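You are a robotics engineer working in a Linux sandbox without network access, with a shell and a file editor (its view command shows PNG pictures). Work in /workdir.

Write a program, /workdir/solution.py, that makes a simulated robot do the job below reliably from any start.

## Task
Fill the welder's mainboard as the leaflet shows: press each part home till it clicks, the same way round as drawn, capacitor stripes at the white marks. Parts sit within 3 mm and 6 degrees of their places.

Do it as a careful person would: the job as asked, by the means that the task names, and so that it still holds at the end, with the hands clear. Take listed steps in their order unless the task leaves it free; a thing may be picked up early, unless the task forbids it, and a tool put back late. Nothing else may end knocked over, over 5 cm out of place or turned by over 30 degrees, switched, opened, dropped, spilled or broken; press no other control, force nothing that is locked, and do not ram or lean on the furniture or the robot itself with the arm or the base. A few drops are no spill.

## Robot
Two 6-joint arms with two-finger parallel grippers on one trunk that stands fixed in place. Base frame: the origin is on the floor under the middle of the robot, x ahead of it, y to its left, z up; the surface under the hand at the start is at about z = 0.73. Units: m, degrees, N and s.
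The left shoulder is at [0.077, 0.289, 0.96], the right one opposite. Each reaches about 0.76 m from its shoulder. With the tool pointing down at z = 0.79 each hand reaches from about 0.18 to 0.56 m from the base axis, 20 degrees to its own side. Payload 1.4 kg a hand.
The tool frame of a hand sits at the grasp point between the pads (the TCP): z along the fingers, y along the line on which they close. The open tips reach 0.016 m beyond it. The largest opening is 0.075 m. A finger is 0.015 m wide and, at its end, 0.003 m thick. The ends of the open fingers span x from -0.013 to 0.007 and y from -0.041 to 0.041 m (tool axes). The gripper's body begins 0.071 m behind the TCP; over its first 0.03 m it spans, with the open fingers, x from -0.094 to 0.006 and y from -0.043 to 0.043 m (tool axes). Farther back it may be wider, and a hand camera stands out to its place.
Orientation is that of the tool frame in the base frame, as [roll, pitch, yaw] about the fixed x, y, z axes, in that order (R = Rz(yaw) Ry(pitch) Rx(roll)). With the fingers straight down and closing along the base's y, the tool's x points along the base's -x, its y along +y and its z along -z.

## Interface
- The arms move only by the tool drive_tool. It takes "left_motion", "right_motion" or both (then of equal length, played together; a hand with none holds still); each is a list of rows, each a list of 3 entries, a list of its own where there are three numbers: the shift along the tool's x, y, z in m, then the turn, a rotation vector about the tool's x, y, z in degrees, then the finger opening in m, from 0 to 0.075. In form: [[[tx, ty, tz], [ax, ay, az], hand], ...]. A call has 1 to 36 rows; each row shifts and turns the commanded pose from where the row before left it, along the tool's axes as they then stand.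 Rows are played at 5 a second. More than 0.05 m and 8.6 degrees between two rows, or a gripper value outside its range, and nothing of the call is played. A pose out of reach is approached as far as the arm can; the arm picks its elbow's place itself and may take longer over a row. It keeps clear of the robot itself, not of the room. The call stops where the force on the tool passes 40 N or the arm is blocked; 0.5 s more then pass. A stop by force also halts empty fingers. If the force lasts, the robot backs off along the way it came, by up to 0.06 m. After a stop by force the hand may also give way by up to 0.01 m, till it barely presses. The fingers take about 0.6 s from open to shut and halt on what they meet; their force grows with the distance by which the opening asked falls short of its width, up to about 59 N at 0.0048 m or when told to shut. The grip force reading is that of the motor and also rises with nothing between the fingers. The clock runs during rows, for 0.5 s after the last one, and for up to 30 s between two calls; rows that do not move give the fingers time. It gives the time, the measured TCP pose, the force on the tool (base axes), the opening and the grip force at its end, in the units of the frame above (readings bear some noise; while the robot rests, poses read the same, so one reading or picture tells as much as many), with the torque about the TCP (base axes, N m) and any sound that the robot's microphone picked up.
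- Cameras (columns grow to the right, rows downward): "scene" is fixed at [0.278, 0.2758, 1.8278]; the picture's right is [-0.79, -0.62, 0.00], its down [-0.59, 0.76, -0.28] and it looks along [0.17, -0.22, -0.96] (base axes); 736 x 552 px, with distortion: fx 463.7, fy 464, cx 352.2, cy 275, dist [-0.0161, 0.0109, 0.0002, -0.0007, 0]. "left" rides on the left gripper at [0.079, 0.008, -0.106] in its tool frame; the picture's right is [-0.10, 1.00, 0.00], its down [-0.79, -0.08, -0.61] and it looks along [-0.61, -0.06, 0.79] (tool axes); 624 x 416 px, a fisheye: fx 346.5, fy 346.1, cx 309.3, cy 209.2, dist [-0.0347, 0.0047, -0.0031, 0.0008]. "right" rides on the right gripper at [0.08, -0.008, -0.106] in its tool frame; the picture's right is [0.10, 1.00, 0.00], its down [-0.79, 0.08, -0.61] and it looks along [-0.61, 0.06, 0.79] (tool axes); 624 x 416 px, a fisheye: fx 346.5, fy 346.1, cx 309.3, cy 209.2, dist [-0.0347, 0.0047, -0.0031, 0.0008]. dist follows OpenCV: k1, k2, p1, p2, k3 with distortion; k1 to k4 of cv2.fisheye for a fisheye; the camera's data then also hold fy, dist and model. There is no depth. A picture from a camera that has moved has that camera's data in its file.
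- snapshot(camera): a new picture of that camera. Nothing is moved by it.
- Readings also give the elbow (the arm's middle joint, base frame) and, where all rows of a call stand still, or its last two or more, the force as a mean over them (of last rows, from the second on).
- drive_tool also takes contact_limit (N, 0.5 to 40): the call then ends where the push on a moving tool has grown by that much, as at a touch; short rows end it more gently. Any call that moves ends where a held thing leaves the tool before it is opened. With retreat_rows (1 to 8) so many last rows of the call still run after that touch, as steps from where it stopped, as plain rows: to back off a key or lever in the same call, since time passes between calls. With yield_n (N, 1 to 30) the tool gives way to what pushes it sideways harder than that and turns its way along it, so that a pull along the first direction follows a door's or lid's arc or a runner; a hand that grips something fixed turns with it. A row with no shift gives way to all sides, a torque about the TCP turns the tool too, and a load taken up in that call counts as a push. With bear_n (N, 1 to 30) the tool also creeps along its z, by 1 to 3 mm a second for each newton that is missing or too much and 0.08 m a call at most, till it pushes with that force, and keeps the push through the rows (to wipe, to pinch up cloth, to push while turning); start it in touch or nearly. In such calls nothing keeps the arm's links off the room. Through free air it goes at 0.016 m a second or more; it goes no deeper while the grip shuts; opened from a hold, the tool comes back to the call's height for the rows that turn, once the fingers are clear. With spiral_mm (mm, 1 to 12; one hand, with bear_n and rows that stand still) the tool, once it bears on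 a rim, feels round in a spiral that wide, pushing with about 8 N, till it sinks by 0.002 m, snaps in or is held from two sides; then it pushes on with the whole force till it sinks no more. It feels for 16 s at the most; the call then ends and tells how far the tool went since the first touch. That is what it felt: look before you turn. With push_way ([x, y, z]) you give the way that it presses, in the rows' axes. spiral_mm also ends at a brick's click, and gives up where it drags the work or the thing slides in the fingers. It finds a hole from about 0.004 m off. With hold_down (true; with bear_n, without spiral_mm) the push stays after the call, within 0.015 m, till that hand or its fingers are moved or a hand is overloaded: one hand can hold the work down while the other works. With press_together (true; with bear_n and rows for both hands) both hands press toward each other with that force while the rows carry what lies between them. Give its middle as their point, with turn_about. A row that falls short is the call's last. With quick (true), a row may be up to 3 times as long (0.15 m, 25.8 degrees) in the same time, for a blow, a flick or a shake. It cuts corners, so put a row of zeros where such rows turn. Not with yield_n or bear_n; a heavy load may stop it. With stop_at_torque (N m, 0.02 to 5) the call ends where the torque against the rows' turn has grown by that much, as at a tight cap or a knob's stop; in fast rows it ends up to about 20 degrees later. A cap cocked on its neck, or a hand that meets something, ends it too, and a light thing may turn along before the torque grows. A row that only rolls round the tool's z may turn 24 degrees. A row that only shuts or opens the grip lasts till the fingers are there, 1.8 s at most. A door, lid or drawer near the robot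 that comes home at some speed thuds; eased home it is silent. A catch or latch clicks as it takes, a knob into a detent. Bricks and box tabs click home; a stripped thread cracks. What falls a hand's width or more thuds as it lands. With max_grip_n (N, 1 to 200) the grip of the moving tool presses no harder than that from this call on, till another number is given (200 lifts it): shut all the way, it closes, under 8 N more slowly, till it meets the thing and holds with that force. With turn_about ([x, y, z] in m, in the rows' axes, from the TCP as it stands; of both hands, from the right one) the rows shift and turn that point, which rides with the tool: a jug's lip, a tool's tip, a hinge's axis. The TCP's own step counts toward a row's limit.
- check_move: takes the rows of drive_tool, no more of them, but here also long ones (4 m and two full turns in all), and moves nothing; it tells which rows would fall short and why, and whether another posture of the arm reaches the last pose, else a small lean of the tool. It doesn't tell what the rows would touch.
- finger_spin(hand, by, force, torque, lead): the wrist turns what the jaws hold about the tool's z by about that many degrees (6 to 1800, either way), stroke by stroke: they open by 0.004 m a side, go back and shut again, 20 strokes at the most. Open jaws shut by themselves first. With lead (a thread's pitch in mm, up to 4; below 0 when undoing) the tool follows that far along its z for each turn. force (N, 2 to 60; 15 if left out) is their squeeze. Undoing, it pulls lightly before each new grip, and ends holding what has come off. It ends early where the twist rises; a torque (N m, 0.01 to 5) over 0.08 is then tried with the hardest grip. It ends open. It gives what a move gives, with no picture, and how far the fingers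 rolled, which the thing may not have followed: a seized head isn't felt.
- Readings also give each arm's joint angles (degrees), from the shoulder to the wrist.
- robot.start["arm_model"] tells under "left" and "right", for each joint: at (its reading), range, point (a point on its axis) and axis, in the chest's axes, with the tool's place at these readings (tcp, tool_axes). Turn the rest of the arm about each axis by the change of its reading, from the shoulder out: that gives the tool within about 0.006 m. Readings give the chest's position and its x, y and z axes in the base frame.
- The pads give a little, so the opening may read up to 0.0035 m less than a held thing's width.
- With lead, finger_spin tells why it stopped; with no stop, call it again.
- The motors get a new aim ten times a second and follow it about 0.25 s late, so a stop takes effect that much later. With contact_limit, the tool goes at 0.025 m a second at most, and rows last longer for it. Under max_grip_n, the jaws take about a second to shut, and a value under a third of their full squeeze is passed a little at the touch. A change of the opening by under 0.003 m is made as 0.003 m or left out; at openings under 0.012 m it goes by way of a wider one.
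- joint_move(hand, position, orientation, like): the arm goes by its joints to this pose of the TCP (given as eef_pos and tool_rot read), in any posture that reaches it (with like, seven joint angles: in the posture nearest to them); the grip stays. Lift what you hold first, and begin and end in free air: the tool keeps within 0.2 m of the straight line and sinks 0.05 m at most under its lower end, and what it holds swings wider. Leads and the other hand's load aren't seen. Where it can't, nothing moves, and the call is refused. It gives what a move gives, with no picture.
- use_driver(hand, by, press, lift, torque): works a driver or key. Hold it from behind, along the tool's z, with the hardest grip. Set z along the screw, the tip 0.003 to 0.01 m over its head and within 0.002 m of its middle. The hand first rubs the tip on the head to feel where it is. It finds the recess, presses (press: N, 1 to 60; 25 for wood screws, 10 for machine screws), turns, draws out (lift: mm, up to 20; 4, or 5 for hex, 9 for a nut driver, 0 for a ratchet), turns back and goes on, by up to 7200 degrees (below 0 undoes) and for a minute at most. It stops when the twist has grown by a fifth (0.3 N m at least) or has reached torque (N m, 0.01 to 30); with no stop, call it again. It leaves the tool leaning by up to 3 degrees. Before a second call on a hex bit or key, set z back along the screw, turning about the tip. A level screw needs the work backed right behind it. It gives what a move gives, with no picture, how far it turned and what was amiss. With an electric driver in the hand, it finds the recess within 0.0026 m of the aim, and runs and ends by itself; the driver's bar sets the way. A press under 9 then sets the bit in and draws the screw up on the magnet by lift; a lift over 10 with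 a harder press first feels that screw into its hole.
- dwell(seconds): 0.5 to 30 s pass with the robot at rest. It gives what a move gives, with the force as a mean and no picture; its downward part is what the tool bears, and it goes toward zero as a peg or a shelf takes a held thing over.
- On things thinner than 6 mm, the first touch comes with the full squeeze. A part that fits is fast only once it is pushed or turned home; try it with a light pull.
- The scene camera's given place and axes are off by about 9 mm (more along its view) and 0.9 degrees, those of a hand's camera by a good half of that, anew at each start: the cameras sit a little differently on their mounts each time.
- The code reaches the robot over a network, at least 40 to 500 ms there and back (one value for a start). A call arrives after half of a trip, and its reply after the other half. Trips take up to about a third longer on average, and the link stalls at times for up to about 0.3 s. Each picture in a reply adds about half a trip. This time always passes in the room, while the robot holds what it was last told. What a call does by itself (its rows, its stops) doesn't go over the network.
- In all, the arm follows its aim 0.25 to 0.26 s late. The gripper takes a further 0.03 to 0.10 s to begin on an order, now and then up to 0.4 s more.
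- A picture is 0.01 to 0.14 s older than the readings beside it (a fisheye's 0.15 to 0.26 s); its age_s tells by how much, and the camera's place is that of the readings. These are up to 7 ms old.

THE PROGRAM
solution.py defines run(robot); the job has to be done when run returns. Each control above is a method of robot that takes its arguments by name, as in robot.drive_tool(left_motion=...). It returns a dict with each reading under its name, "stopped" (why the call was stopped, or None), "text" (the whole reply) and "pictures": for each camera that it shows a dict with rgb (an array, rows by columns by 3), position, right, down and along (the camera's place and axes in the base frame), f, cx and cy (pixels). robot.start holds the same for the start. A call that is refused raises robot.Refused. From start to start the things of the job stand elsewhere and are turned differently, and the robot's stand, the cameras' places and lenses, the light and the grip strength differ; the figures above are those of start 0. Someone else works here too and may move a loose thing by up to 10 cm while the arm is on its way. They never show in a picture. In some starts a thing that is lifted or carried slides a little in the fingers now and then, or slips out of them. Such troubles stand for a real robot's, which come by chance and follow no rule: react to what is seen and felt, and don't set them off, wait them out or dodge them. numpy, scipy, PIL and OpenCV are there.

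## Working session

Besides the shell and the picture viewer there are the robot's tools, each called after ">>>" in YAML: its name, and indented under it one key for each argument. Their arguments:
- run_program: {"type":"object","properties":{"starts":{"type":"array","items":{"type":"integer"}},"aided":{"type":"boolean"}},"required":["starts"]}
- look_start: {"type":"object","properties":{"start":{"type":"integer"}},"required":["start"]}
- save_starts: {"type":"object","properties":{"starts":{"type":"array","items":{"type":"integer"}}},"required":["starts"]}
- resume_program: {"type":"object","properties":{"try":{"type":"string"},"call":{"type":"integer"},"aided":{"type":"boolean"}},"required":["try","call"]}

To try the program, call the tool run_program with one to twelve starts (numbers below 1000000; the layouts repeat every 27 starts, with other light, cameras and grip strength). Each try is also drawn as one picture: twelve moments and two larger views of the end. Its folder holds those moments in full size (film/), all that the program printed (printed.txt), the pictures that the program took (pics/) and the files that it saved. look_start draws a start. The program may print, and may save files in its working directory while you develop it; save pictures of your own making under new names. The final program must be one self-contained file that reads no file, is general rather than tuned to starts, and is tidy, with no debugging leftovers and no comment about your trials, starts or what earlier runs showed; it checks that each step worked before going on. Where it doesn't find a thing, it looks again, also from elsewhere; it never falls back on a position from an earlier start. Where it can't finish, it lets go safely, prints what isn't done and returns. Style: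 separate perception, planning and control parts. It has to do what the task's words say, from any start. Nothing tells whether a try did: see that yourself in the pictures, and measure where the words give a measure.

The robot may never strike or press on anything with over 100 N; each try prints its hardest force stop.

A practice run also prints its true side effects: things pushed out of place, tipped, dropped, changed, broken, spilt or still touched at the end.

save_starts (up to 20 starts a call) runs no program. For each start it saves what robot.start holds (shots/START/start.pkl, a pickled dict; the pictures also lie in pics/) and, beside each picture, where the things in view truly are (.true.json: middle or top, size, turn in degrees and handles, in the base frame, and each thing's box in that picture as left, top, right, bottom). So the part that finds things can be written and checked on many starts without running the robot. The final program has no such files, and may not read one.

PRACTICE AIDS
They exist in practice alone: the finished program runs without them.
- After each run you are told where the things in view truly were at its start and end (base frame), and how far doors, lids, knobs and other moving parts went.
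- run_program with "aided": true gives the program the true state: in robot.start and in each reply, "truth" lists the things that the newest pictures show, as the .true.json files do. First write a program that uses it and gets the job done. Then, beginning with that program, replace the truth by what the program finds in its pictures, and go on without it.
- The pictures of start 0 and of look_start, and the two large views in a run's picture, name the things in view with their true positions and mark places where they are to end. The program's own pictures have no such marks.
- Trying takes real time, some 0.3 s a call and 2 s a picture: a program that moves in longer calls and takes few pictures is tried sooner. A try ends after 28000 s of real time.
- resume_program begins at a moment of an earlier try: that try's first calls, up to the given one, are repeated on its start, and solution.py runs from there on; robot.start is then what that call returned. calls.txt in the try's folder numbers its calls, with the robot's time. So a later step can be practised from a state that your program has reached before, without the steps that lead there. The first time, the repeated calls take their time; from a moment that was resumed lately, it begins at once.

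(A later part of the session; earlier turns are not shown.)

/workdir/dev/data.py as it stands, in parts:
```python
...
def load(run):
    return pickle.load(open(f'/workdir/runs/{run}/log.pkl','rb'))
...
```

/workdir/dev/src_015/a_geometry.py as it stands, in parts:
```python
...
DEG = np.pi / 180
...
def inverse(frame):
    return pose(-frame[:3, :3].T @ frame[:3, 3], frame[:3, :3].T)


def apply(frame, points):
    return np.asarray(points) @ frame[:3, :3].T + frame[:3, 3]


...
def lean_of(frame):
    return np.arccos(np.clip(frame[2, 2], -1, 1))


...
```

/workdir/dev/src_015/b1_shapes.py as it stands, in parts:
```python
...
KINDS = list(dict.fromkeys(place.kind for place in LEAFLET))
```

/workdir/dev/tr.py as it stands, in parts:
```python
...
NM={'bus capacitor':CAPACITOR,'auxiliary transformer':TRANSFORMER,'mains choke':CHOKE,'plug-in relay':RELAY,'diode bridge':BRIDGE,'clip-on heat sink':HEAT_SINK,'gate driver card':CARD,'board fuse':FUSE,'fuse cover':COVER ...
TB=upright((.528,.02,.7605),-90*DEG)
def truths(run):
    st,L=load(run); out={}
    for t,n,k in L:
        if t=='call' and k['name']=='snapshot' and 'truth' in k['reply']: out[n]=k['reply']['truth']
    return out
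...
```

```bash
cd /workdir/dev; export OMP_NUM_THREADS=1; cat > sl.py <<'E'
from tr import *
np.set_printoptions(precision=1,suppress=True,linewidth=220)
import collections
B=collections.defaultdict(list)
for run in sorted(glob.glob(f'../runs/{sys.argv[1]}_*')):
    run=os.path.basename(run)
    if run=='015_start8': continue
    st,L=load(run); taken=None; out=[]
    for t,n,k in L:
        if t=='call' and k['name']=='snapshot': tr=k['reply'].get('truth')
        if t=='view': mount=k['mount']; hand=k['hand']
        if t=='taken': taken=k['taken']; first=True; prev=None
        if t=='observe':
            kind=KINDS[k['kind']]; T=TB@inverse(k['board'])@mount; est=T@taken; c=apply(est,kind.middle)
            C=[t for t in tr if NM.get(t['name']) is kind]
            if not C: continue
            t_=min(C,key=lambda t:np.linalg.norm(t['centre']-c)); d=est[:3,:3].T@(t_['centre']-c)*1e3
            if np.linalg.norm(d)>25: continue
            fit=est[:3,:3].T@(apply(T@inverse(mount)@k['part'],kind.middle)-c)*1e3
            if first: B[kind.name].append(np.r_[d,fit-d])
            if (first and (np.linalg.norm(d)>4.5 or abs(t_['tilt']-lean_of(est)/DEG)>4)) or (not first and np.linalg.norm(d-prev)>4):
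                print(run[4:],n,hand[0],kind.name.ljust(12),'first' if first else 'later','true-taken',d,'fit-taken',fit,'tilt',t_['tilt'],round(lean_of(est)/DEG),'SLIP'*(not np.allclose(taken,k['grip'])))
            first=False; prev=d
for k,v in B.items(): print(k.ljust(14),len(v),'true-taken, fit-true',np.median(v,0),1.5*np.median(abs(v-np.median(v,0)),0))
E
python3 sl.py 015
```

```text
start10 676 l capacitor    later true-taken [-3.3 -3.5  2.2] fit-taken [0.5 0.2 0.3] tilt 3 4 
start11 70 l fuse         first true-taken [ 0.9  0.9 -0. ] fit-taken [0.4 0.1 1.3] tilt 177 1 
start11 460 r heat sink    later true-taken [-1.   0.   2.7] fit-taken [-0.5 -1.   0. ] tilt 13 13 
start11 488 r heat sink    later true-taken [-1.2  0.7  1.6] fit-taken [-0.3 -0.2  0.3] tilt 13 13 
start11 588 r choke        first true-taken [ 1.1 -4.8 -1. ] fit-taken [-0.4 -0.1 -0.2] tilt 2 1 
start11 648 r transformer  first true-taken [ 1.  -2.8 -7. ] fit-taken [-0.4 -0.4 -5.3] tilt 2 1 
start12 324 r heat sink    later true-taken [-0.7  1.4  2.8] fit-taken [-0.1 -0.3  2.3] tilt 13 14 
start12 602 r transformer  first true-taken [ 1.9 -3.2 -1.6] fit-taken [-0.  -0.   0.1] tilt 8 2 SLIP
start12 710 l capacitor    later true-taken [ 4.1  0.8 -0.3] fit-taken [ 0.2 -0.3  0.6] tilt 3 4 
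start12 712 l capacitor    later true-taken [-0.2 -1.7 -0.1] fit-taken [ 0.1 -0.2  0.8] tilt 3 3 
start12 748 l capacitor    later true-taken [-0.7 -3.   0.3] fit-taken [0.4 0.  0.6] tilt 4 5 
start12 788 l capacitor    later true-taken [ 5.7  6.8 -1.4] fit-taken [0.5 0.2 0.5] tilt 2 3 
start12 790 l capacitor    later true-taken [-0.1 -0.4 -0.6] fit-taken [ 0.4 -0.   0.5] tilt 0 1 
start13 418 r heat sink    later true-taken [-0.4  0.1  1.6] fit-taken [-0.4 -0.6  0.1] tilt 13 13 
start13 577 l capacitor    first true-taken [-3.  -5.1  0.9] fit-taken [ 0.5 -0.   0.4] tilt 1 0 
start13 579 l capacitor    later true-taken [-0.4 -2.1 -0.5] fit-taken [ 0.3 -0.3  0.9] tilt 6 5 
start13 590 l capacitor    later true-taken [-2.  -7.4 -3.2] fit-taken [0.7 0.3 0.1] tilt 4 2 
start13 591 l capacitor    later true-taken [-0.4 -1.8  2. ] fit-taken [ 0.1 -0.4  0.9] tilt 3 3 
start13 596 l capacitor    later true-taken [-4.4 -6.  -3.1] fit-taken [ 0.4 -0.1  0.5] tilt 4 3 
start13 598 l capacitor    later true-taken [ 0.1 -1.8  0.3] fit-taken [ 0.5 -0.   0.5] tilt 8 7 
start15 438 r heat sink    later true-taken [-1.3  0.6  1.6] fit-taken [-0.2 -0.6 -0.1] tilt 13 13 
start15 571 r transformer  first true-taken [ 1.8 -2.9 -4.3] fit-taken [-0.1 -0.5 -0.5] tilt 2 1 
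start15 631 l capacitor    first true-taken [-1.7 -5.3  3.6] fit-taken [0.4 0.2 1.3] tilt 1 0 
start15 659 l capacitor    later true-taken [-4.3 -9.3 -1.2] fit-taken [0.4 0.1 1.6] tilt 8 7 
start15 660 l capacitor    later true-taken [-21.4   6.9  -1.2] fit-taken [0.5 0.3 1.4] tilt 6 7 
start15 665 l capacitor    later true-taken [ -3.3 -19.1  -0.3] fit-taken [0.3 0.1 1.5] tilt 7 11 
start15 667 l capacitor    later true-taken [ 4.6  6.  16.7] fit-taken [0.5 0.2 1.6] tilt 5 7 
start15 669 l capacitor    later true-taken [-0.3 -1.6  0.7] fit-taken [0.5 0.1 1.4] tilt 8 7 
start16 627 l capacitor    later true-taken [-0.4 -2.6  4.2] fit-taken [0.5 0.1 0.8] tilt 2 3 
start16 679 l capacitor    later true-taken [-3.   7.5  0.6] fit-taken [ 0.8  0.4 -0.4] tilt 6 7 
start16 682 l capacitor    later true-taken [-0.6 -1.8  0.6] fit-taken [0.6 0.1 0.1] tilt 3 4 
start5 704 l capacitor    later true-taken [-0.7 -5.7  0.1] fit-taken [0.2 0.2 0.1] tilt 3 4 
start5 705 l capacitor    later true-taken [-0.8 -1.7 -0.7] fit-taken [0.2 0.2 0.1] tilt 3 3 
start6 94 l fuse         first true-taken [ 0.6  1.1 -0.6] fit-taken [0.1 0.1 0.7] tilt 29 0 
start7 348 r heat sink    first true-taken [-1.9  1.7  7. ] fit-taken [-0.3 -0.6  1.1] tilt 1 1 
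start7 350 r heat sink    later true-taken [-0.3  0.4  1.9] fit-taken [-0.3 -0.4  1. ] tilt 13 14 
start7 414 r gate card    later true-taken [ 1.1 -1.8 -5.1] fit-taken [-0.2 -0.3  0.5] tilt 11 10 
start7 422 r gate card    later true-taken [ 0.7 -1.8 -1. ] fit-taken [-0.4 -0.7  0.9] tilt 12 11 
start7 531 l capacitor    first true-taken [ -0.8  -2.6 -21.7] fit-taken [  0.3  -1.2 -15.5] tilt 2 1 SLIP
start7 545 l capacitor    later true-taken [ -1.4  -5.4 -20.5] fit-taken [  0.3  -1.8 -16.1] tilt 19 11 SLIP
start7 547 l capacitor    later true-taken [ 3.7 -2.8 -1.4] fit-taken [  0.   -1.4 -15.1] tilt 21 15 SLIP
start7 551 l capacitor    later true-taken [ -1.3  -6.3 -21.2] fit-taken [  0.3  -2.  -17.3] tilt 23 13 SLIP
start7 557 l capacitor    later true-taken [-3.4 -7.5 -4.5] fit-taken [  0.1  -1.3 -15.3] tilt 22 15 SLIP
start7 561 l capacitor    later true-taken [ -6.5  -2.6 -15. ] fit-taken [  0.1  -2.  -15.2] tilt 14 4 SLIP
start7 722 l capacitor    later true-taken [2.3 5.3 1.3] fit-taken [ 0.3 -0.3  2. ] tilt 7 4 
start7 724 l capacitor    later true-taken [ 0.  -0.4  1.9] fit-taken [ 0.4 -0.1  1.8] tilt 9 8 
fuse           23 true-taken, fit-true [-0.   0.4 -0.8  0.1 -0.4  1.3] [0.3 1.  0.5 0.3 1.  0.5]
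fuse cover     11 true-taken, fit-true [-0.   0.  -1.5  0.  -0.7  1.7] [0.4 0.5 0.9 0.4 0.3 0.9]
diode bridge   11 true-taken, fit-true [-0.1 -3.   0.2  0.6  3.2 -0. ] [0.5 1.2 0.4 0.8 0.9 0.7]
relay          22 true-taken, fit-true [ 0.3 -0.7 -0.8 -0.1  0.2  1.6] [0.4 0.6 0.4 0.4 0.8 0.6]
heat sink      21 true-taken, fit-true [ 0.9 -1.1  0.8 -1.1  1.  -0.5] [0.8 1.1 0.7 0.9 1.4 0.7]
gate card      22 true-taken, fit-true [ 0.8 -1.  -0.7 -0.8  1.   1.1] [0.4 1.3 0.7 0.4 1.4 0.7]
choke          10 true-taken, fit-true [ 0.3 -3.7  0.3 -0.6  3.7 -0.4] [0.6 0.8 0.3 0.7 0.5 0.2]
transformer    10 true-taken, fit-true [ 0.8 -1.3 -1.4 -1.2  1.3  1.2] [1.  1.4 0.8 1.  1.5 0.5]
capacitor      46 true-taken, fit-true [-0.6 -2.   0.4  0.9  1.9 -0.2] [1.  1.1 1.  1.  1.  0.7]
snubber        1 true-taken, fit-true [ 0.4  1.6 -1.2 -0.5  0.3  0.4] [0. 0. 0. 0. 0. 0.]
```

```bash
cd /workdir/dev; export OMP_NUM_THREADS=1; python3 - <<'E'
from tr import *
st,L=load('015_start5')
for t,n,k in L:
    if t=='call' and k['name']=='snapshot' and n in (648,):
        r=k['reply']; print({a:(b.tolist() if hasattr(b,'tolist') else b) for a,b in list(r['pictures'].values())[0].items()}); print(r.keys()); print(r['text'][:600])
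for run,lo in (('015_start5',645),('015_start12',473),('015_start14',560),('015_start15',556),('015_start7',566)):
    T=truths(run); seen={}
    for n,tr in T.items():
        for o in tr:
            if n>=lo and o['tilt']>20 and o['centre'][2]<.8 and 'fuse' not in o['name']: seen.setdefault((o['name'],tuple(np.round(o['centre'],2)),o['tilt']),[]).append(n); last=o
    for k,v in seen.items(): print(run,k,v[:12])
print(last)
E
cat /workdir/start0/pics/000_scene.true.json 2>/dev/null | head -40; ls /workdir/shots/0/pics
```

```text
{'position': [0.3992, -0.3225, 1.0405], 'right': [-0.1057, 0.9932, -0.0486], 'down': [0.7335, 0.1109, 0.6706], 'along': [0.6715, 0.0353, -0.7402], 'f': 346.5, 'cx': 309.3, 'cy': 209.2, 'fy': 346.1, 'dist': [-0.0347, 0.0047, -0.0031, 0.0008], 'model': 'fisheye', 'age_s': 0.228}
dict_keys(['stopped', 'text', 'taken', 'truth', 'pictures'])
taken
015_start5 ('auxiliary transformer', (np.float64(0.6), np.float64(-0.26), np.float64(0.75)), 91) [648, 650, 652, 654, 656, 658, 660, 662, 665, 667, 669, 671]
015_start12 ('gate driver card', (np.float64(0.46), np.float64(-0.27), np.float64(0.74)), 94) [484, 487, 489, 491, 493, 495, 497, 499, 501, 504, 506, 508]
015_start12 ('mains choke', (np.float64(0.53), np.float64(-0.25), np.float64(0.74)), 96) [535, 537, 539, 541, 543, 545, 547, 549, 552, 554, 556, 558]
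015_start12 ('bus capacitor', (np.float64(0.53), np.float64(0.32), np.float64(0.75)), 90) [840, 843, 845, 847, 849, 851, 853, 855, 857, 860, 862, 864]
015_start14 ('gate driver card', (np.float64(0.52), np.float64(-0.24), np.float64(0.74)), 94) [569, 572, 574, 577, 579, 582, 584, 587, 593, 595, 597, 603]
015_start15 ('mains choke', (np.float64(0.52), np.float64(-0.34), np.float64(0.74)), 96) [559, 562, 564, 566, 571, 573, 575, 583, 587, 592, 594, 596]
015_start7 ('bus capacitor', (np.float64(0.7), np.float64(0.06), np.float64(0.76)), 180) [570, 572, 574, 576, 579, 581, 583, 585, 587, 589, 591, 593]
{'name': 'bus capacitor', 'centre': [0.699, 0.057, 0.755], 'size': [0.035, 0.035, 0.05], 'yaw': -78.0, 'tilt': 180, 'foot_top_z': [0.73, 0.78]}
000_left.json
000_left.png
000_left.true.json
000_right.json
000_right.png
000_right.true.json
000_scene.json
000_scene.png
000_scene.true.json
```

```bash
cd /workdir/dev; wc -l src/*.py; cat src/a_geometry.py src/b0_solids.py src/b1_shapes.py
```

```text
  116 src/a_geometry.py
   93 src/b0_solids.py
  218 src/b1_shapes.py
  260 src/c0_render.py
  330 src/c1_view.py
  127 src/d_kinematics.py
  243 src/e_planning.py
  246 src/f_control.py
  419 src/g_job.py
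 2052 total
"""Fill the welder's mainboard in the order of its leaflet.

Geometry    rigid transforms
Shapes      the board, its parts and the hand, built from convex solids
Perception  those shapes rendered and fitted to the hand cameras' pictures
Arm model   kinematics, and their calibration against what the cameras see
Planning    grasps that can be reached and touch nothing else
Control     joint moves that make up for friction, and pushes of a set force
Job         survey, then pick, align, press and check each part

Lengths are in m and angles in radians, except in the shape tables (mm).
"""
import contextlib
import itertools
import re

import cv2
import numpy as np
from scipy.spatial import ConvexHull
from scipy.spatial.transform import Rotation

MM = 0.001
DEG = np.pi / 180
UP = np.array([0.0, 0.0, 1.0])


# ---------------------------------------------------------------- Geometry

def turn(vector):
    """Rotation matrix of a rotation vector."""
    return cv2.Rodrigues(np.asarray(vector, float))[0]


def turn_vector(matrix):
    return Rotation.from_matrix(matrix).as_rotvec()


def pose(position=(0, 0, 0), rotation=None):
    result = np.eye(4)
    result[:3, 3] = position
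    if rotation is not None:
        result[:3, :3] = rotation
    return result


def inverse(frame):
    return pose(-frame[:3, :3].T @ frame[:3, 3], frame[:3, :3].T)


def apply(frame, points):
    return np.asarray(points) @ frame[:3, :3].T + frame[:3, 3]


def step_pose(step):
    """Pose of a six-vector: shift, then rotation vector."""
    return pose(step[:3], turn(step[3:]))


def step_between(a, b):
    """Six-vector that leads from pose a to pose b, in the axes of a."""
    relative = inverse(a) @ b
    return np.r_[relative[:3, 3], turn_vector(relative[:3, :3])]


def blend(a, b, share):
    return a @ step_pose(share * step_between(a, b))


def shifted(frame, shift):
    return pose(frame[:3, 3] + shift, frame[:3, :3])


def at_height(frame, height):
    return shifted(frame, UP * (height - frame[2, 3]))


def turned(frame, point, vector):
    """The frame turned about one of its points; the rotation vector is in the parent's axes."""
    centre, rotation = apply(frame, point), turn(vector) @ frame[:3, :3]
    return pose(centre - rotation @ point, rotation)


def upright(position, yaw):
    return pose(position, turn(UP * yaw))


def yaw_of(frame):
    return np.arctan2(frame[1, 0] - frame[0, 1], frame[0, 0] + frame[1, 1])


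def lean_of(frame):
    return np.arccos(np.clip(frame[2, 2], -1, 1))


def tool_pose(position, yaw=0.0, tilt=0.0):
    """Fingers down, then tilted away from the robot and turned by yaw."""
    return pose(position, turn(UP * yaw) @ turn([0, np.pi - tilt, 0]))


def spread(shift, angle):
    """Information matrix of independent errors in mm and degrees."""
    sigma = np.r_[np.broadcast_to(shift, 3) * MM, np.broadcast_to(angle, 3) * DEG]
    return np.diag(sigma ** -2.0)


def adjoint(frame):
    """Matrix that takes a step in the frame's axes to the same step in its parent's."""
    result = np.zeros((6, 6))
    result[:3, :3] = result[3:, 3:] = frame[:3, :3]
    result[:3, 3:] = np.cross(frame[:3, 3], frame[:3, :3].T).T
    return result


def carried(information, frame):
    """Information on steps in the parent's axes, as information on steps in the frame's."""
    return adjoint(frame).T @ information @ adjoint(frame)


# ------------------------------------------------------------------ Shapes

class Shape:
    """Convex solids, each given as (corner points in mm, colour[, smooth axis]).

    The faces of a solid that look the same way form a patch of one colour;
    a round solid is one patch all round its smooth axis.
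    """

    def __init__(self, solids):
        self.planes, self.patches, self.hulls, colours, facings, axes = [], [], [], [], [], []
        for corners, colour, *smooth in solids:
            corners = np.asarray(corners, float) * MM
            hull = ConvexHull(corners)
            planes = hull.equations[np.unique(hull.equations.round(5), axis=0, return_index=True)[1]]
            axis = np.argmax(np.abs(planes[:, :3]) * [1, 1.01, 1.02], axis=1)
            side = 2 * axis + (planes[np.arange(len(planes)), axis] < 0)
            if smooth:
                side[axis != smooth[0]] = 6
            sides, patch = np.unique(side, return_inverse=True)
            self.planes.append(planes)
            self.patches.append(patch + len(colours))
            self.hulls.append(corners[hull.simplices])
            colours += [FIN_SHADE if colour == BRASS and s != 4 else colour for s in sides]
            facings += [planes[side == s, :3].mean(axis=0) for s in sides]
            axes += [np.eye(3)[smooth[0]] if s == 6 else np.zeros(3) for s in sides]
        self.colours = np.array(colours, np.float32)
        self.facings, self.axes = np.array(facings), np.array(axes)
        outlines = [edge_points(triangles, 40 * MM) for triangles in self.hulls]
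        self.outline = np.vstack(outlines)
        self.starts = np.cumsum([0] + [len(points) for points in outlines[:-1]])

    def normals(self, eye):
        """The way each patch faces; a round one faces the eye."""
        across = eye - self.axes * (self.axes @ eye)[:, None]
        across /= np.linalg.norm(across, axis=1, keepdims=True) + 1e-9
        return np.where(self.axes.any(axis=1, keepdims=True), across, self.facings)

    def skin(self, spacing):
        return np.vstack([edge_points(triangles, spacing) for triangles in self.hulls])


def edge_points(triangles, spacing):
    """Points along the edges of triangles, no farther apart than the spacing."""
    a, b = triangles.reshape(-1, 3), np.roll(triangles, 1, axis=1).reshape(-1, 3)
    counts = np.ceil(np.linalg.norm(b - a, axis=1) / spacing).astype(int)
    edge = np.repeat(np.arange(len(a)), counts + 1)
    share = np.concatenate([np.linspace(0, 1, count + 1) for count in counts])
    return np.unique((a[edge] + (b - a)[edge] * share[:, None]).round(6), axis=0)


def block(x, y, length, width, low, high, colour, bevel=0.0):
    half = np.array([length, width, high - low]) / 2
    signs = np.array(list(itertools.product((-1, 1), repeat=3)))
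    insets = bevel * (1 - np.eye(3)) if bevel else np.zeros((1, 3))
    corners = np.vstack([signs * (half - inset) for inset in insets])
    return corners + [x, y, (low + high) / 2], colour


def circle(radius, count=20):
    angles = np.arange(count) * 2 * np.pi / count
    return radius * np.c_[np.cos(angles), np.sin(angles)]


def post(x, y, levels, colour, count=20):
    """Upright round solid through (height, diameter) levels."""
    rings = [np.c_[circle(size / 2, count) + [x, y], np.full(count, z)] for z, size in levels]
    return np.vstack(rings), colour, 2


def rod(start, end, z, diameter, colour):
    """Round solid lying along x."""
    ring = circle(diameter / 2, 16) + [0, z]
    return np.vstack([np.c_[np.full(16, x), ring] for x in (start, end)]), colour, 0


def walls(x, y, length, width, thick, low, high, colour):
    """Four walls round an opening of this length and width."""
    return ([block(x + s * (length + thick) / 2, y, thick, width, low, high, colour) for s in (-1, 1)]
            + [block(x, y + s * (width + thick) / 2, length + 2 * thick, thick, low, high, colour)
               for s in (-1, 1)])


def collar(x, y, bore, thick, high, colour, count=16):
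    inner, outer = circle(bore / 2, count), circle(bore / 2 + thick, count)
    pieces = [np.vstack([inner[[k - 1, k]], outer[[k - 1, k]]]) + [x, y] for k in range(count)]
    return [(np.vstack([np.c_[piece, np.full(4, z)] for z in (0, high)]), colour, 2) for piece in pieces]


def row(count, pitch):
    return (np.arange(count) - (count - 1) / 2) * pitch


MAT, PCB, NAVY = (125, 160, 195), (45, 135, 70), (55, 75, 120)
BLACK, DARK, GREY, CHIP = (48, 48, 47), (42, 44, 46), (64, 65, 66), (45, 50, 56)
WHITE, METAL, SILVER, NICKEL = (230, 236, 240), (195, 195, 195), (195, 201, 204), (150, 158, 162)
GOLD, BRASS, FIN_SHADE, COPPER = (170, 135, 60), (168, 147, 85), (82, 76, 42), (170, 85, 35)
TEAL, ORANGE, YELLOW, RED = (68, 175, 168), (230, 138, 72), (203, 175, 48), (172, 62, 52)
BLUE, GREEN = (60, 82, 133), (75, 125, 82)
AMBER, HAZE = (205, 198, 155), (185, 179, 141)


def foot(length, width, pins, pitch, high=5.0):
    """The plug under a part; its bright pins mirror the mat."""
    return ([block(0, 0, length, width, 0, high, DARK)]
            + [block(x, 0, 3, width + 0.3, 0.4, 0.7 * high, MAT) for x in row(pins, pitch)])


def fuse():
    return [rod(-10.2, 10.2, 5, 9.5, WHITE)] + [rod(s * 10.2, s * 19, 5, 9.7, NICKEL)[:2] for s in (-1, 1)]


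def cover():
    return walls(0, 0, 50.4, 48.6, 2.8, 0, 22, AMBER) + [block(0, 0, 50.4, 48.6, 20, 22, HAZE)]


def bridge():
    return foot(28, 21.5, 3, 9.1) + [
        block(0, 0, 34, 27.9, 5, 19.2, DARK, 2.2), block(0, 0, 28.4, 22.5, 18, 19.4, SILVER),
        post(0, 0, [(18.4, 8.4), (20.3, 6.4)], NICKEL, 10)]


def relay():
    return foot(24, 17.8, 3, 7.6) + [block(0, 0, 30, 24.3, 4.9, 32.8, WHITE, 1)]


def terminal(poles, colour):
    length = 10 * poles + 3
    solids = foot(length - 5, 13, poles, 11.5 if poles == 2 else 8.1, 3.9)
    solids.append(block(0, 0, length, 18.8, 3.9, 23.2, colour, 1.5))
    for x in row(poles, 10):
        solids += [post(x, 3, [(22, 7), (23.4, 5.5)], SILVER, 10), block(x, -9.4, 6.7, 0.4, 8.2, 15.8, CHIP)]
    return solids


def snubber():
    return foot(34, 13, 4, 7.25, 4.7) + [block(0, 0, 40, 18.2, 4.7, 33.6, YELLOW, 1.7)]


def heat_sink():
    solids = walls(0, 0, 17, 5.8, 2.9, 0, 36, BRASS)
    for side in (-1, 1):
        solids += [block(x, side * 8.02, 1.55, 4.45, 0, 36, BRASS) for x in row(4, 7)]
        solids += [block(side * 13.75, y, 4.7, 1.55, 0, 36, BRASS) for y in row(3, 5)]
    return solids


def gate_card():
    return foot(48, 11, 6, 6.15, 5.5) + [
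        block(0, 0, 51.3, 12.7, 5.5, 9.8, DARK), block(0, 3, 54, 1.6, 9.8, 43.3, RED),
        block(-12.5, -0.4, 18, 6.8, 11.9, 28.7, YELLOW, 1),
        block(13, 1.05, 18, 3.9, 12.5, 21.1, CHIP), block(13, 1.05, 18, 3.9, 24.2, 32.8, CHIP)]


def choke():
    def section(angle, thick, wide, offset=0.0):
        across = circle(1, 16)[1::2]
        radius = 11.7 + thick * across[:, 0]
        return np.c_[radius * np.sin(angle) + offset * np.cos(angle), wide * across[:, 1],
                     27.05 - radius * np.cos(angle) + offset * np.sin(angle)]

    core = [(np.vstack([section((k + end) * np.pi / 6, 6.55, 6.4) for end in (0, 1)]), GREEN, 1) for k in range(12)]
    turns = [(np.vstack([section(angle, 6.6, 7.05, side) for side in (-1, 1)]), COPPER, 1)
             for angle in np.linspace(0.53, 2 * np.pi - 0.53, 25)]
    return foot(30, 16, 3, 9.8, 5.4) + [block(0, 0, 36.4, 21.6, 5.4, 7.4, DARK)] + core + turns


def transformer():
    return foot(38, 30, 4, 8.1, 4.7) + [
        block(0, 0, 44, 34.5, 4.7, 7.9, DARK), block(0, 0, 43.6, 15.2, 7.9, 41.9, GREY),
        block(0, 0, 27.4, 34.8, 11.8, 38.1, YELLOW, 3.9)]


def capacitor():
    profile = ((17.75, 0.8), (17.75, 49.7), (17.2, 50.15), (14, 50.15), (14, 0.8))
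    stripe = [(r * np.sin(a), -r * np.cos(a), z) for a in row(4, 0.265) for r, z in profile]
    return [post(0, 0, [(0, 34.5), (0.3, 35), (49.7, 35), (50, 34.4)], BLUE, 28),
            post(0, 0, [(49, 28), (50.1, 28)], SILVER, 24), (stripe, WHITE, 2)]


def socket(length, width, pins, pitch, colour=BLACK):
    """Socket for a foot of this size."""
    thick = 2.2 if colour == BLACK else 2.65
    length, width = length + 5.85 - 2 * thick, width + 5.95 - 2 * thick
    return (walls(0, 0, length, width, thick, 0, 5.1, colour) + [block(0, 0, length, width, 0, 0.3, (85, 85, 88))]
            + [block(x, 0, 2.95, 0.63 * width, 0, 0.5, GOLD) for x in row(pins, pitch)])


def ring():
    marks = [block(0, -25.1, 12.1, 7.8, 0, 0.1, WHITE), block(0, -20.3, 11.4, 1.7, 1.8, 8.1, WHITE)]
    return collar(0, 0, 36.2, 2.55, 6.8, BLACK) + marks


def transistor():
    return [block(0, 0, 15.7, 4.8, 0, 20.7, BLACK)]


def fuse_plate():
    return [block(0, 0, 49.8, 47.7, 0, 3, BLACK)]


def fuse_clips():
    return [solid for x in (-14, 14) for solid in (
        block(x, 0, 6.9, 11.1, 3, 5.9, COPPER), *(block(x, y, 6.9, 2.15, 3, 11.7, COPPER) for y in (-6.6, 6.6)))]


def cradle():
    """The rails and end stands that hold the board."""
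    solids = []
    for s in (-1, 1):
        solids += [block(0, s * 103.3, 369.5, 4.4, -6, 1.7, METAL), block(0, s * 97.7, 369.5, 6.8, -6, -2.5, METAL),
                   block(s * 180, 0, 29.6, 227, -32, -25.5, NAVY), block(s * 164.2, 0, 12, 204.4, -25.5, -6, NAVY)]
    return solids


def finger(side, barred):
    """One finger with its pad at y = 0; one of the two carries a cross bar."""
    def level(z, near, far, inner, outer, edge):
        return [(near, side * inner, z), (near, side * outer, z), (far, side * edge, z), (far, side * (edge + 3), z)]

    levels = [level(16, 6.5, -6.2, 0, 2.7, 0), level(-11.3, 7.2, -28.6, 0.3, 6.8, 0.5),
              level(-25, 7.5, -41.3, 1.5, 12, 1.55), level(-53, 8.2, -67.4, 2.5, 22.7, 3.2),
              [(x, side * y, -62.1) for x in (8, -90) for y in (3.9, 23.1)]]
    solids = [(lower + upper, GREY, 2) for lower, upper in zip(levels, levels[1:])]
    if barred:
        solids += [block(-41, side * 13.5, 98, 19.2, -69.8, -62.1, GREY),
                   block(0.55, side * -15.35, 13.4, 38.5, -75, -63.4, GREY)]
    return solids


class Gripper:
    """The shapes of one hand, in its tool frame."""

    def __init__(self, hand):
        barred = 1 if hand == "left" else -1
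        self.fingers = {side: Shape(finger(side, side == barred)) for side in (-1, 1)}
        self.palm = Shape([block(-38.5, 0, 89, 74.8, -95, -75.9, GREY)])

    def pieces(self, opening):
        fingers = [(shape, pose((0, side * opening / 2, 0))) for side, shape in self.fingers.items()]
        return fingers + [(self.palm, np.eye(4))]


class Kind:
    """A kind of part: x runs along it, z up from its foot, and its front faces -y.

    size: its outer measures. plug: those of the section that mates with the board.
    lean: degrees by which it is tipped along and across to enter.
    pinch: y and z of the point to hold it by. tips: how far above its foot the fingers end.
    rim, home: its foot's height over the board as it enters, and when seated.
    hollow: it goes over its socket, not into it.
    """

    def __init__(self, name, solids, size, plug, lean, pinch, tips, rim=5, home=0, hollow=False):
        self.name, self.shape, self.lean, self.hollow = name, Shape(solids), lean, hollow
        self.size, self.plug, self.pinch = np.array(size) * MM, np.array(plug) * MM, np.r_[0, pinch] * MM
        self.tips, self.rim, self.home = tips * MM, rim * MM, home * MM
        self.middle = UP * self.size[2] / 2


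FUSE = Kind("fuse", fuse(), (38, 10, 10), (0, 0), (0, 0), (0, 5), 1, rim=9, home=5.9)
COVER = Kind("fuse cover", cover(), (56, 54, 24), (51, 49), (3.5, 3.5), (0, 14), 5, rim=3, hollow=True)
BRIDGE = Kind("diode bridge", bridge(), (34, 28, 19), (28, 22), (4.5, 7), (0, 14), 9.5)
RELAY = Kind("relay", relay(), (30, 24, 34), (24, 18), (5, 8), (0, 21), 12)
TERMINAL_4 = Kind("four-way terminal", terminal(4, TEAL), (43, 19, 23), (38, 13), (3.5, 9), (0, 15), 10.5, rim=4.5)
TERMINAL_2 = Kind("two-way terminal", terminal(2, ORANGE), (23, 19, 23), (18, 13), (6, 9), (0, 15), 10.5, rim=4.5)
SNUBBER = Kind("snubber", snubber(), (40, 19, 34), (34, 13), (3.5, 10), (0, 20), 11)
HEAT_SINK = Kind("heat sink", heat_sink(), (32, 20, 36), (17, 6), (6, 13), (0, 20), 9, rim=21, hollow=True)
CARD = Kind("gate card", gate_card(), (54, 13, 44), (48, 11), (3, 10), (2.7, 23), 12)
CHOKE = Kind("choke", choke(), (37, 22, 46), (30, 16), (4, 9), (0, 27), 15)
TRANSFORMER = Kind("transformer", transformer(), (44, 36, 43), (38, 30), (3.5, 5.5), (0, 25), 13)
CAPACITOR = Kind("capacitor", capacitor(), (35, 35, 50), (0, 35), (0, 6), (0, 32), 20, rim=7)


class Place:
    """Where a part belongs: mm to the right of the board's middle, and away from the robot."""

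    def __init__(self, label, kind, right, away, solids):
        self.label, self.kind, self.shape = label, kind, Shape(solids)
        self.frame = pose((right * MM, away * MM, 0))
        self.seat = shifted(self.frame, UP * kind.home)


LEAFLET = [
    Place("F1", FUSE, -130, -46.5, fuse_clips()),
    Place("F2", FUSE, -130, -73.5, fuse_clips()),
    Place("F1 F2", COVER, -130, -60, fuse_plate()),
    Place("D1", BRIDGE, -40, 4, socket(28, 22, 3, 8.9)),
    Place("K2", RELAY, -92, 4, socket(24, 18, 3, 7.65)),
    Place("K1", RELAY, -140, 4, socket(24, 18, 3, 7.65)),
    Place("X1", TERMINAL_4, 68, -72, socket(38, 13, 4, 8.1, TEAL)),
    Place("X2", TERMINAL_2, 134, -72, socket(18, 13, 2, 11.4, ORANGE)),
    Place("C5", SNUBBER, -56, -62, socket(34, 13, 4, 7.25)),
    Place("C6", SNUBBER, 2, -62, socket(34, 13, 4, 7.25)),
    Place("Q1", HEAT_SINK, 12, 4, transistor()),
    Place("Q2", HEAT_SINK, 60, 4, transistor()),
    Place("G1", CARD, 126, 17, socket(48.4, 11.2, 6, 6.15, WHITE)),
    Place("G2", CARD, 126, -23, socket(48.4, 11.2, 6, 6.15, WHITE)),
    Place("L1", CHOKE, 138, 66, socket(29.6, 15.8, 3, 9.6)),
    Place("T1", TRANSFORMER, 78, 66, socket(37.6, 29.7, 4, 8.1)),
    Place("C4", CAPACITOR, 18, 66, ring()),
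    Place("C3", CAPACITOR, -34, 66, ring()),
    Place("C2", CAPACITOR, -86, 66, ring()),
    Place("C1", CAPACITOR, -138, 66, ring()),
]
BARE_BOARD = Shape([block(0, 0, 339.9, 200.2, -1.6, 0, PCB)])
CRADLE = Shape(cradle())
BOARD_HEIGHT = 30.5 * MM
KINDS = list(dict.fromkeys(place.kind for place in LEAFLET))
```

```bash
cd /workdir/dev; cat src/c0_render.py
```

```text
# -------------------------------------------------------------- Perception

class Lens:
    """A fisheye lens: points to pixels, and the ray of every pixel."""

    def __init__(self, data):
        self.focal = np.array([data["f"], data["fy"]])
        self.centre = np.array([data["cx"], data["cy"]])
        self.dist = np.array(data["dist"], float)
        self.size = np.array(data["rgb"].shape[1::-1])
        self.rays = {fine: self.grid(fine) for fine in (1, 2)}

    def bend(self, angle):
        return angle * np.polyval(np.r_[self.dist[::-1], 1], angle ** 2)

    def grid(self, fine):
        columns, rows = (((np.arange(n * fine) + 0.5) / fine - 0.5) for n in self.size)
        pixels = np.stack(np.meshgrid(columns, rows), axis=-1)
        return np.ascontiguousarray(np.moveaxis(self.ray(pixels), -1, 0), np.float32)

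    def ray(self, pixels):
        flat = (np.asarray(pixels) - self.centre) / self.focal
        radius = np.linalg.norm(flat, axis=-1, keepdims=True) + 1e-9
        angles = np.linspace(0, 1.4, 2000)
        angle = np.interp(radius, self.bend(angles), angles)
        return np.concatenate([flat / radius * np.sin(angle), np.cos(angle)], axis=-1)

    def project(self, points):
        radius = np.hypot(points[..., 0], points[..., 1]) + 1e-9
        angle = np.minimum(np.arctan2(radius, points[..., 2]), 1.4)
        return self.centre + self.focal * points[..., :2] * (self.bend(angle) / radius)[..., None]

    def flow(self, frame, points):
        """Pixel motion of a body's points for a small step of its pose."""
        seen = apply(frame, points)
        pixels = self.project(seen)
        slope = np.stack([self.project(seen + 1e-5 * axis) - pixels for axis in frame[:3, :3].T], -1) / 1e-5
        return np.concatenate([slope, np.cross(points[:, None], slope)], axis=-1)

    def window(self, points, margin):
        """Left, top, right and bottom of the pixels that hold these points."""
        pixels = self.project(points)
        low = np.clip(np.floor(pixels.min(axis=0)) - margin, 0, self.size)
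        high = np.clip(np.ceil(pixels.max(axis=0)) + margin, 0, self.size)
        return np.r_[low, high].astype(int)


class Body:
    """Shapes that move as one, with their pose in the camera's frame."""

    def __init__(self, pieces, frame):
        self.pieces = pieces
        self.frame = frame

    def points(self):
        return np.vstack([apply(self.frame @ place, shape.outline) for shape, place in self.pieces])


class Rendering:
    """Which patch of which body each ray of a window meets first."""

    def __init__(self, lens, bodies, window, up, fine):
        self.window, self.fine = window, fine
        left, top, right, bottom = window * fine
        self.rays = lens.rays[fine][:, top:bottom, left:right]
        self.nearness = np.zeros(self.rays.shape[1:], np.float32)
        self.patch = np.zeros(self.rays.shape[1:], np.int32)
        self.backdrop = None
        paints, lights, owners = [np.float32([MAT])], [[1.0]], [-1]
        for index, body in enumerate(bodies):
            for shape, place in body.pieces:
                frame = body.frame @ place
                self.draw(lens, shape, frame, len(owners))
                paints.append(shape.colours)
                lights.append(shape.normals(inverse(frame)[:3, 3]) @ frame[:3, :3].T @ up)
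                owners += [index] * len(shape.colours)
        self.paints = np.vstack(paints)
        shading = np.stack([np.interp(np.concatenate(lights), (-1, 0, 1), channel) for channel in SHADING], axis=1)
        self.colours = np.float32(self.paints * shading)
        self.owners = np.array(owners)

    def draw(self, lens, shape, frame, first):
        pixels = (lens.project(apply(frame, shape.outline)) - self.window[:2]) * self.fine
        size = self.patch.shape[::-1]
        lows = np.clip(np.minimum.reduceat(pixels, shape.starts) - 2 * self.fine, 0, size).astype(int)
        highs = np.clip(np.maximum.reduceat(pixels, shape.starts) + 3 * self.fine, 0, size).astype(int)
        eye = inverse(frame)[:3, 3]
        for solid in np.flatnonzero((highs > lows).all(axis=1)):
            planes = shape.planes[solid]
            height = planes[:, :3] @ eye + planes[:, 3]
            front = height > 0
            if not front.any():
                continue
            area = np.s_[lows[solid, 1]:highs[solid, 1], lows[solid, 0]:highs[solid, 0]]
            rays = self.rays[(slice(None),) + area]
            slopes = (planes[:, :3] @ frame[:3, :3].T / -height[:, None]).astype(np.float32)
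            flat = rays.reshape(3, -1)
            entries, exits = slopes[front] @ flat, slopes[~front] @ flat
            entry = entries.min(axis=0)
            hit = entry > np.maximum(exits.max(axis=0), self.nearness[area].ravel())
            mask = hit.reshape(rays.shape[1:])
            self.nearness[area][mask] = entry[hit]
            self.patch[area][mask] = first + shape.patches[solid][front][entries[:, hit].argmin(axis=0)]

    def coarse(self, values):
        return values[::self.fine, ::self.fine]

    def mask(self, index):
        return self.owners[self.coarse(self.patch)] == index

    def paint(self, colours):
        image = np.take(colours, self.patch, axis=0)
        if self.backdrop is not None:
            image += self.backdrop * (self.patch == 0)[..., None]
        if self.fine > 1:
            image = cv2.resize(image, None, fx=1 / self.fine, fy=1 / self.fine, interpolation=cv2.INTER_AREA)
        return blurred(image, LENS_BLUR)

    def match_colours(self, image, slack):
        """Patch colours as this picture shows them, given so many pixels of misfit."""
        patch = self.patch
        inside = np.ones(patch.shape, np.uint8)
        inside[1:] &= patch[1:] == patch[:-1]
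        inside[:, 1:] &= patch[:, 1:] == patch[:, :-1]
        depth = self.coarse(cv2.distanceTransform(inside, cv2.DIST_L2, 3)) / self.fine + 0.3
        weight = np.minimum(depth / (1.5 * slack), 1).ravel() ** 3
        labels = self.coarse(patch).ravel()
        area = np.bincount(labels, weight, len(self.colours))[:, None]
        stiffness = 6 * slack ** 2
        colours = self.colours.copy()
        self.match_backdrop(image - colours[0], (weight * (labels == 0)).reshape(depth.shape), slack)
        for _ in range(2):
            error = (image - self.paint(colours)).reshape(-1, 3)
            total = np.stack([np.bincount(labels, weight * e, len(colours)) for e in error.T], axis=1)
            colours += (total + stiffness * (self.colours - colours)) / (area + stiffness)
        return colours

    def match_backdrop(self, tint, weight, slack):
        """What no body covers is continued from the picture round it."""
        stack = np.dstack([tint * weight[..., None], weight]).astype(np.float32)
        small = cv2.resize(stack, None, fx=0.25, fy=0.25, interpolation=cv2.INTER_AREA)
        small = blurred(small, 0.6 + 0.4 * slack) + 0.01 * blurred(small, 4 + slack)
        self.backdrop = cv2.resize(small[..., :3] / (small[..., 3:] + 1e-5), self.patch.shape[::-1])

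    def nearest(self, reach):
        """Per pixel, the nearest body within reach and its distance."""
        key = np.floor(self.coarse(self.nearness) * 1000) * 64 + self.owners[self.coarse(self.patch)] + 1
        key = cv2.dilate(key.astype(np.float32), np.ones((2 * reach + 1,) * 2, np.uint8))
        return key % 64 - 1, 1000 / np.maximum(key // 64, 1)


LENS_BLUR = 0.85
# Red, green and blue light on faces that look down, sideways and up.
SHADING = ((0.3, 0.54, 1.0), (0.34, 0.58, 1.0), (0.4, 0.63, 1.0))


def blurred(image, sigma):
    return cv2.GaussianBlur(image, (0, 0), sigma, borderType=cv2.BORDER_REPLICATE)


def contrast(image, scale):
    """The picture's structure at one scale, free of slow changes in the light."""
    return blurred(image, scale) - blurred(image, 3 * scale + 1)


def crop(image, window):
    return image[window[1]:window[3], window[0]:window[2]]


class Fit:
    """A body's pose as found in a picture, how certain it is and how well it matches."""

    def __init__(self, frame, information=None, likeness=0.0, support=0):
        self.frame = frame
        self.information = np.zeros((6, 6)) if information is None else information
        self.likeness = likeness
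        self.support = support


class Picture:
    """A hand camera's picture, to which bodies are fitted."""

    def __init__(self, lens, rgb, up):
        self.lens, self.up = lens, up
        self.image = rgb.astype(np.float32)

    def compare(self, bodies, index, scale, margin=0):
        """Rendering round one body, with the picture and the model at this scale."""
        window = self.lens.window(bodies[index].points(), int(4 * scale + 6 + margin))
        size = window[2:] - window[:2]
        if size.min() < 12:
            return None
        view = Rendering(self.lens, bodies, window, self.up, 2 if size.prod() < 40000 and scale < 2 else 1)
        image = crop(self.image, window)
        model = view.paint(view.match_colours(image, scale + margin))
        return view, contrast(image, scale), contrast(model, scale)

    def fit(self, bodies, index, prior, scales, expected=None):
        """Move one body till it matches the picture, from coarse scales to fine ones."""
        expected = bodies[index].frame if expected is None else expected
        for scale in scales:
            result = self.fit_once(bodies, index, expected, prior, scale)
            bodies[index].frame = result.frame
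        return result

    def fit_once(self, bodies, index, expected, prior, scale):
        frame = bodies[index].frame
        compared = self.compare(bodies, index, scale)
        if compared is None:
            return Fit(frame)
        view, seen, model = compared
        owner, distance = view.nearest(int(1.5 * scale + 1.5))
        slope = np.stack([cv2.Sobel(model, -1, *order, scale=1 / 8) for order in ((1, 0), (0, 1))], axis=-1)
        strength = np.einsum("yxcd,yxcd->yx", slope, slope)
        usable = np.zeros(owner.shape, bool)
        stride = max(1, int(scale / 1.4))
        usable[2:-2:stride, 2:-2:stride] = True
        rows, columns = np.nonzero(usable & (owner == index) & (strength > (3.0 / scale) ** 2))
        if len(rows) < 20:
            return Fit(frame)
        thinning = len(rows) // 9000 + 1
        rows, columns = rows[::thinning], columns[::thinning]
        rays = crop(np.moveaxis(self.lens.rays[1], 0, -1), view.window)[rows, columns]
        points = apply(inverse(frame), rays * distance[rows, columns, None])
        slope, strength, wanted = slope[rows, columns], strength[rows, columns], model[rows, columns]
        jacobian = slope @ self.lens.flow(frame, points)
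        variance = 2.0 ** 2 + strength * (0.35 * scale) ** 2
        share = thinning * stride ** 2 / (25 * scale)
        for _ in range(8):
            pixels = (self.lens.project(apply(frame, points)) - view.window[:2]).astype(np.float32)
            found = cv2.remap(seen, pixels[:, None], None, cv2.INTER_LINEAR, borderMode=cv2.BORDER_REPLICATE)[:, 0]
            error = found - wanted
            weight = share / (variance + 0.25 * (error ** 2).sum(axis=1))
            weighted = (jacobian * weight[:, None, None]).reshape(-1, 6)
            information = weighted.T @ jacobian.reshape(-1, 6)
            gradient = weighted.T @ error.ravel() + prior @ step_between(expected, frame)
            frame = frame @ step_pose(-np.linalg.solve(information + prior, gradient))
        even = 1 / variance[:, None]
        likeness = (even * found * wanted).sum() / np.sqrt((even * found ** 2).sum() * (even * wanted ** 2).sum() + 1e-9)
        return Fit(frame, information, likeness, len(rows) * thinning * stride ** 2)

    def slide(self, bodies, index, reach, scale):
        """Shift one body across the view, by up to reach pixels, to its best match."""
        compared = self.compare(bodies, index, scale, reach)
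        if compared is None:
            return
        view, seen, model = compared
        owner, distance = view.nearest(int(1.5 * scale + 1.5))
        mine = owner == index
        if mine.sum() < 30:
            return
        seen, model = (image / np.sqrt(np.linalg.norm(image, axis=2, keepdims=True) + 4) for image in (seen, model))
        padded = cv2.copyMakeBorder(seen, *[reach] * 4, cv2.BORDER_CONSTANT)
        score = cv2.matchTemplate(padded, model * mine[..., None], cv2.TM_CCORR)
        shift = np.array(cv2.minMaxLoc(score)[3]) - reach
        middle = np.argwhere(mine).mean(axis=0)[::-1] + view.window[:2]
        move = (self.lens.ray(middle + shift) - self.lens.ray(middle)) * np.median(distance[mine])
        bodies[index].frame = shifted(bodies[index].frame, move)
```

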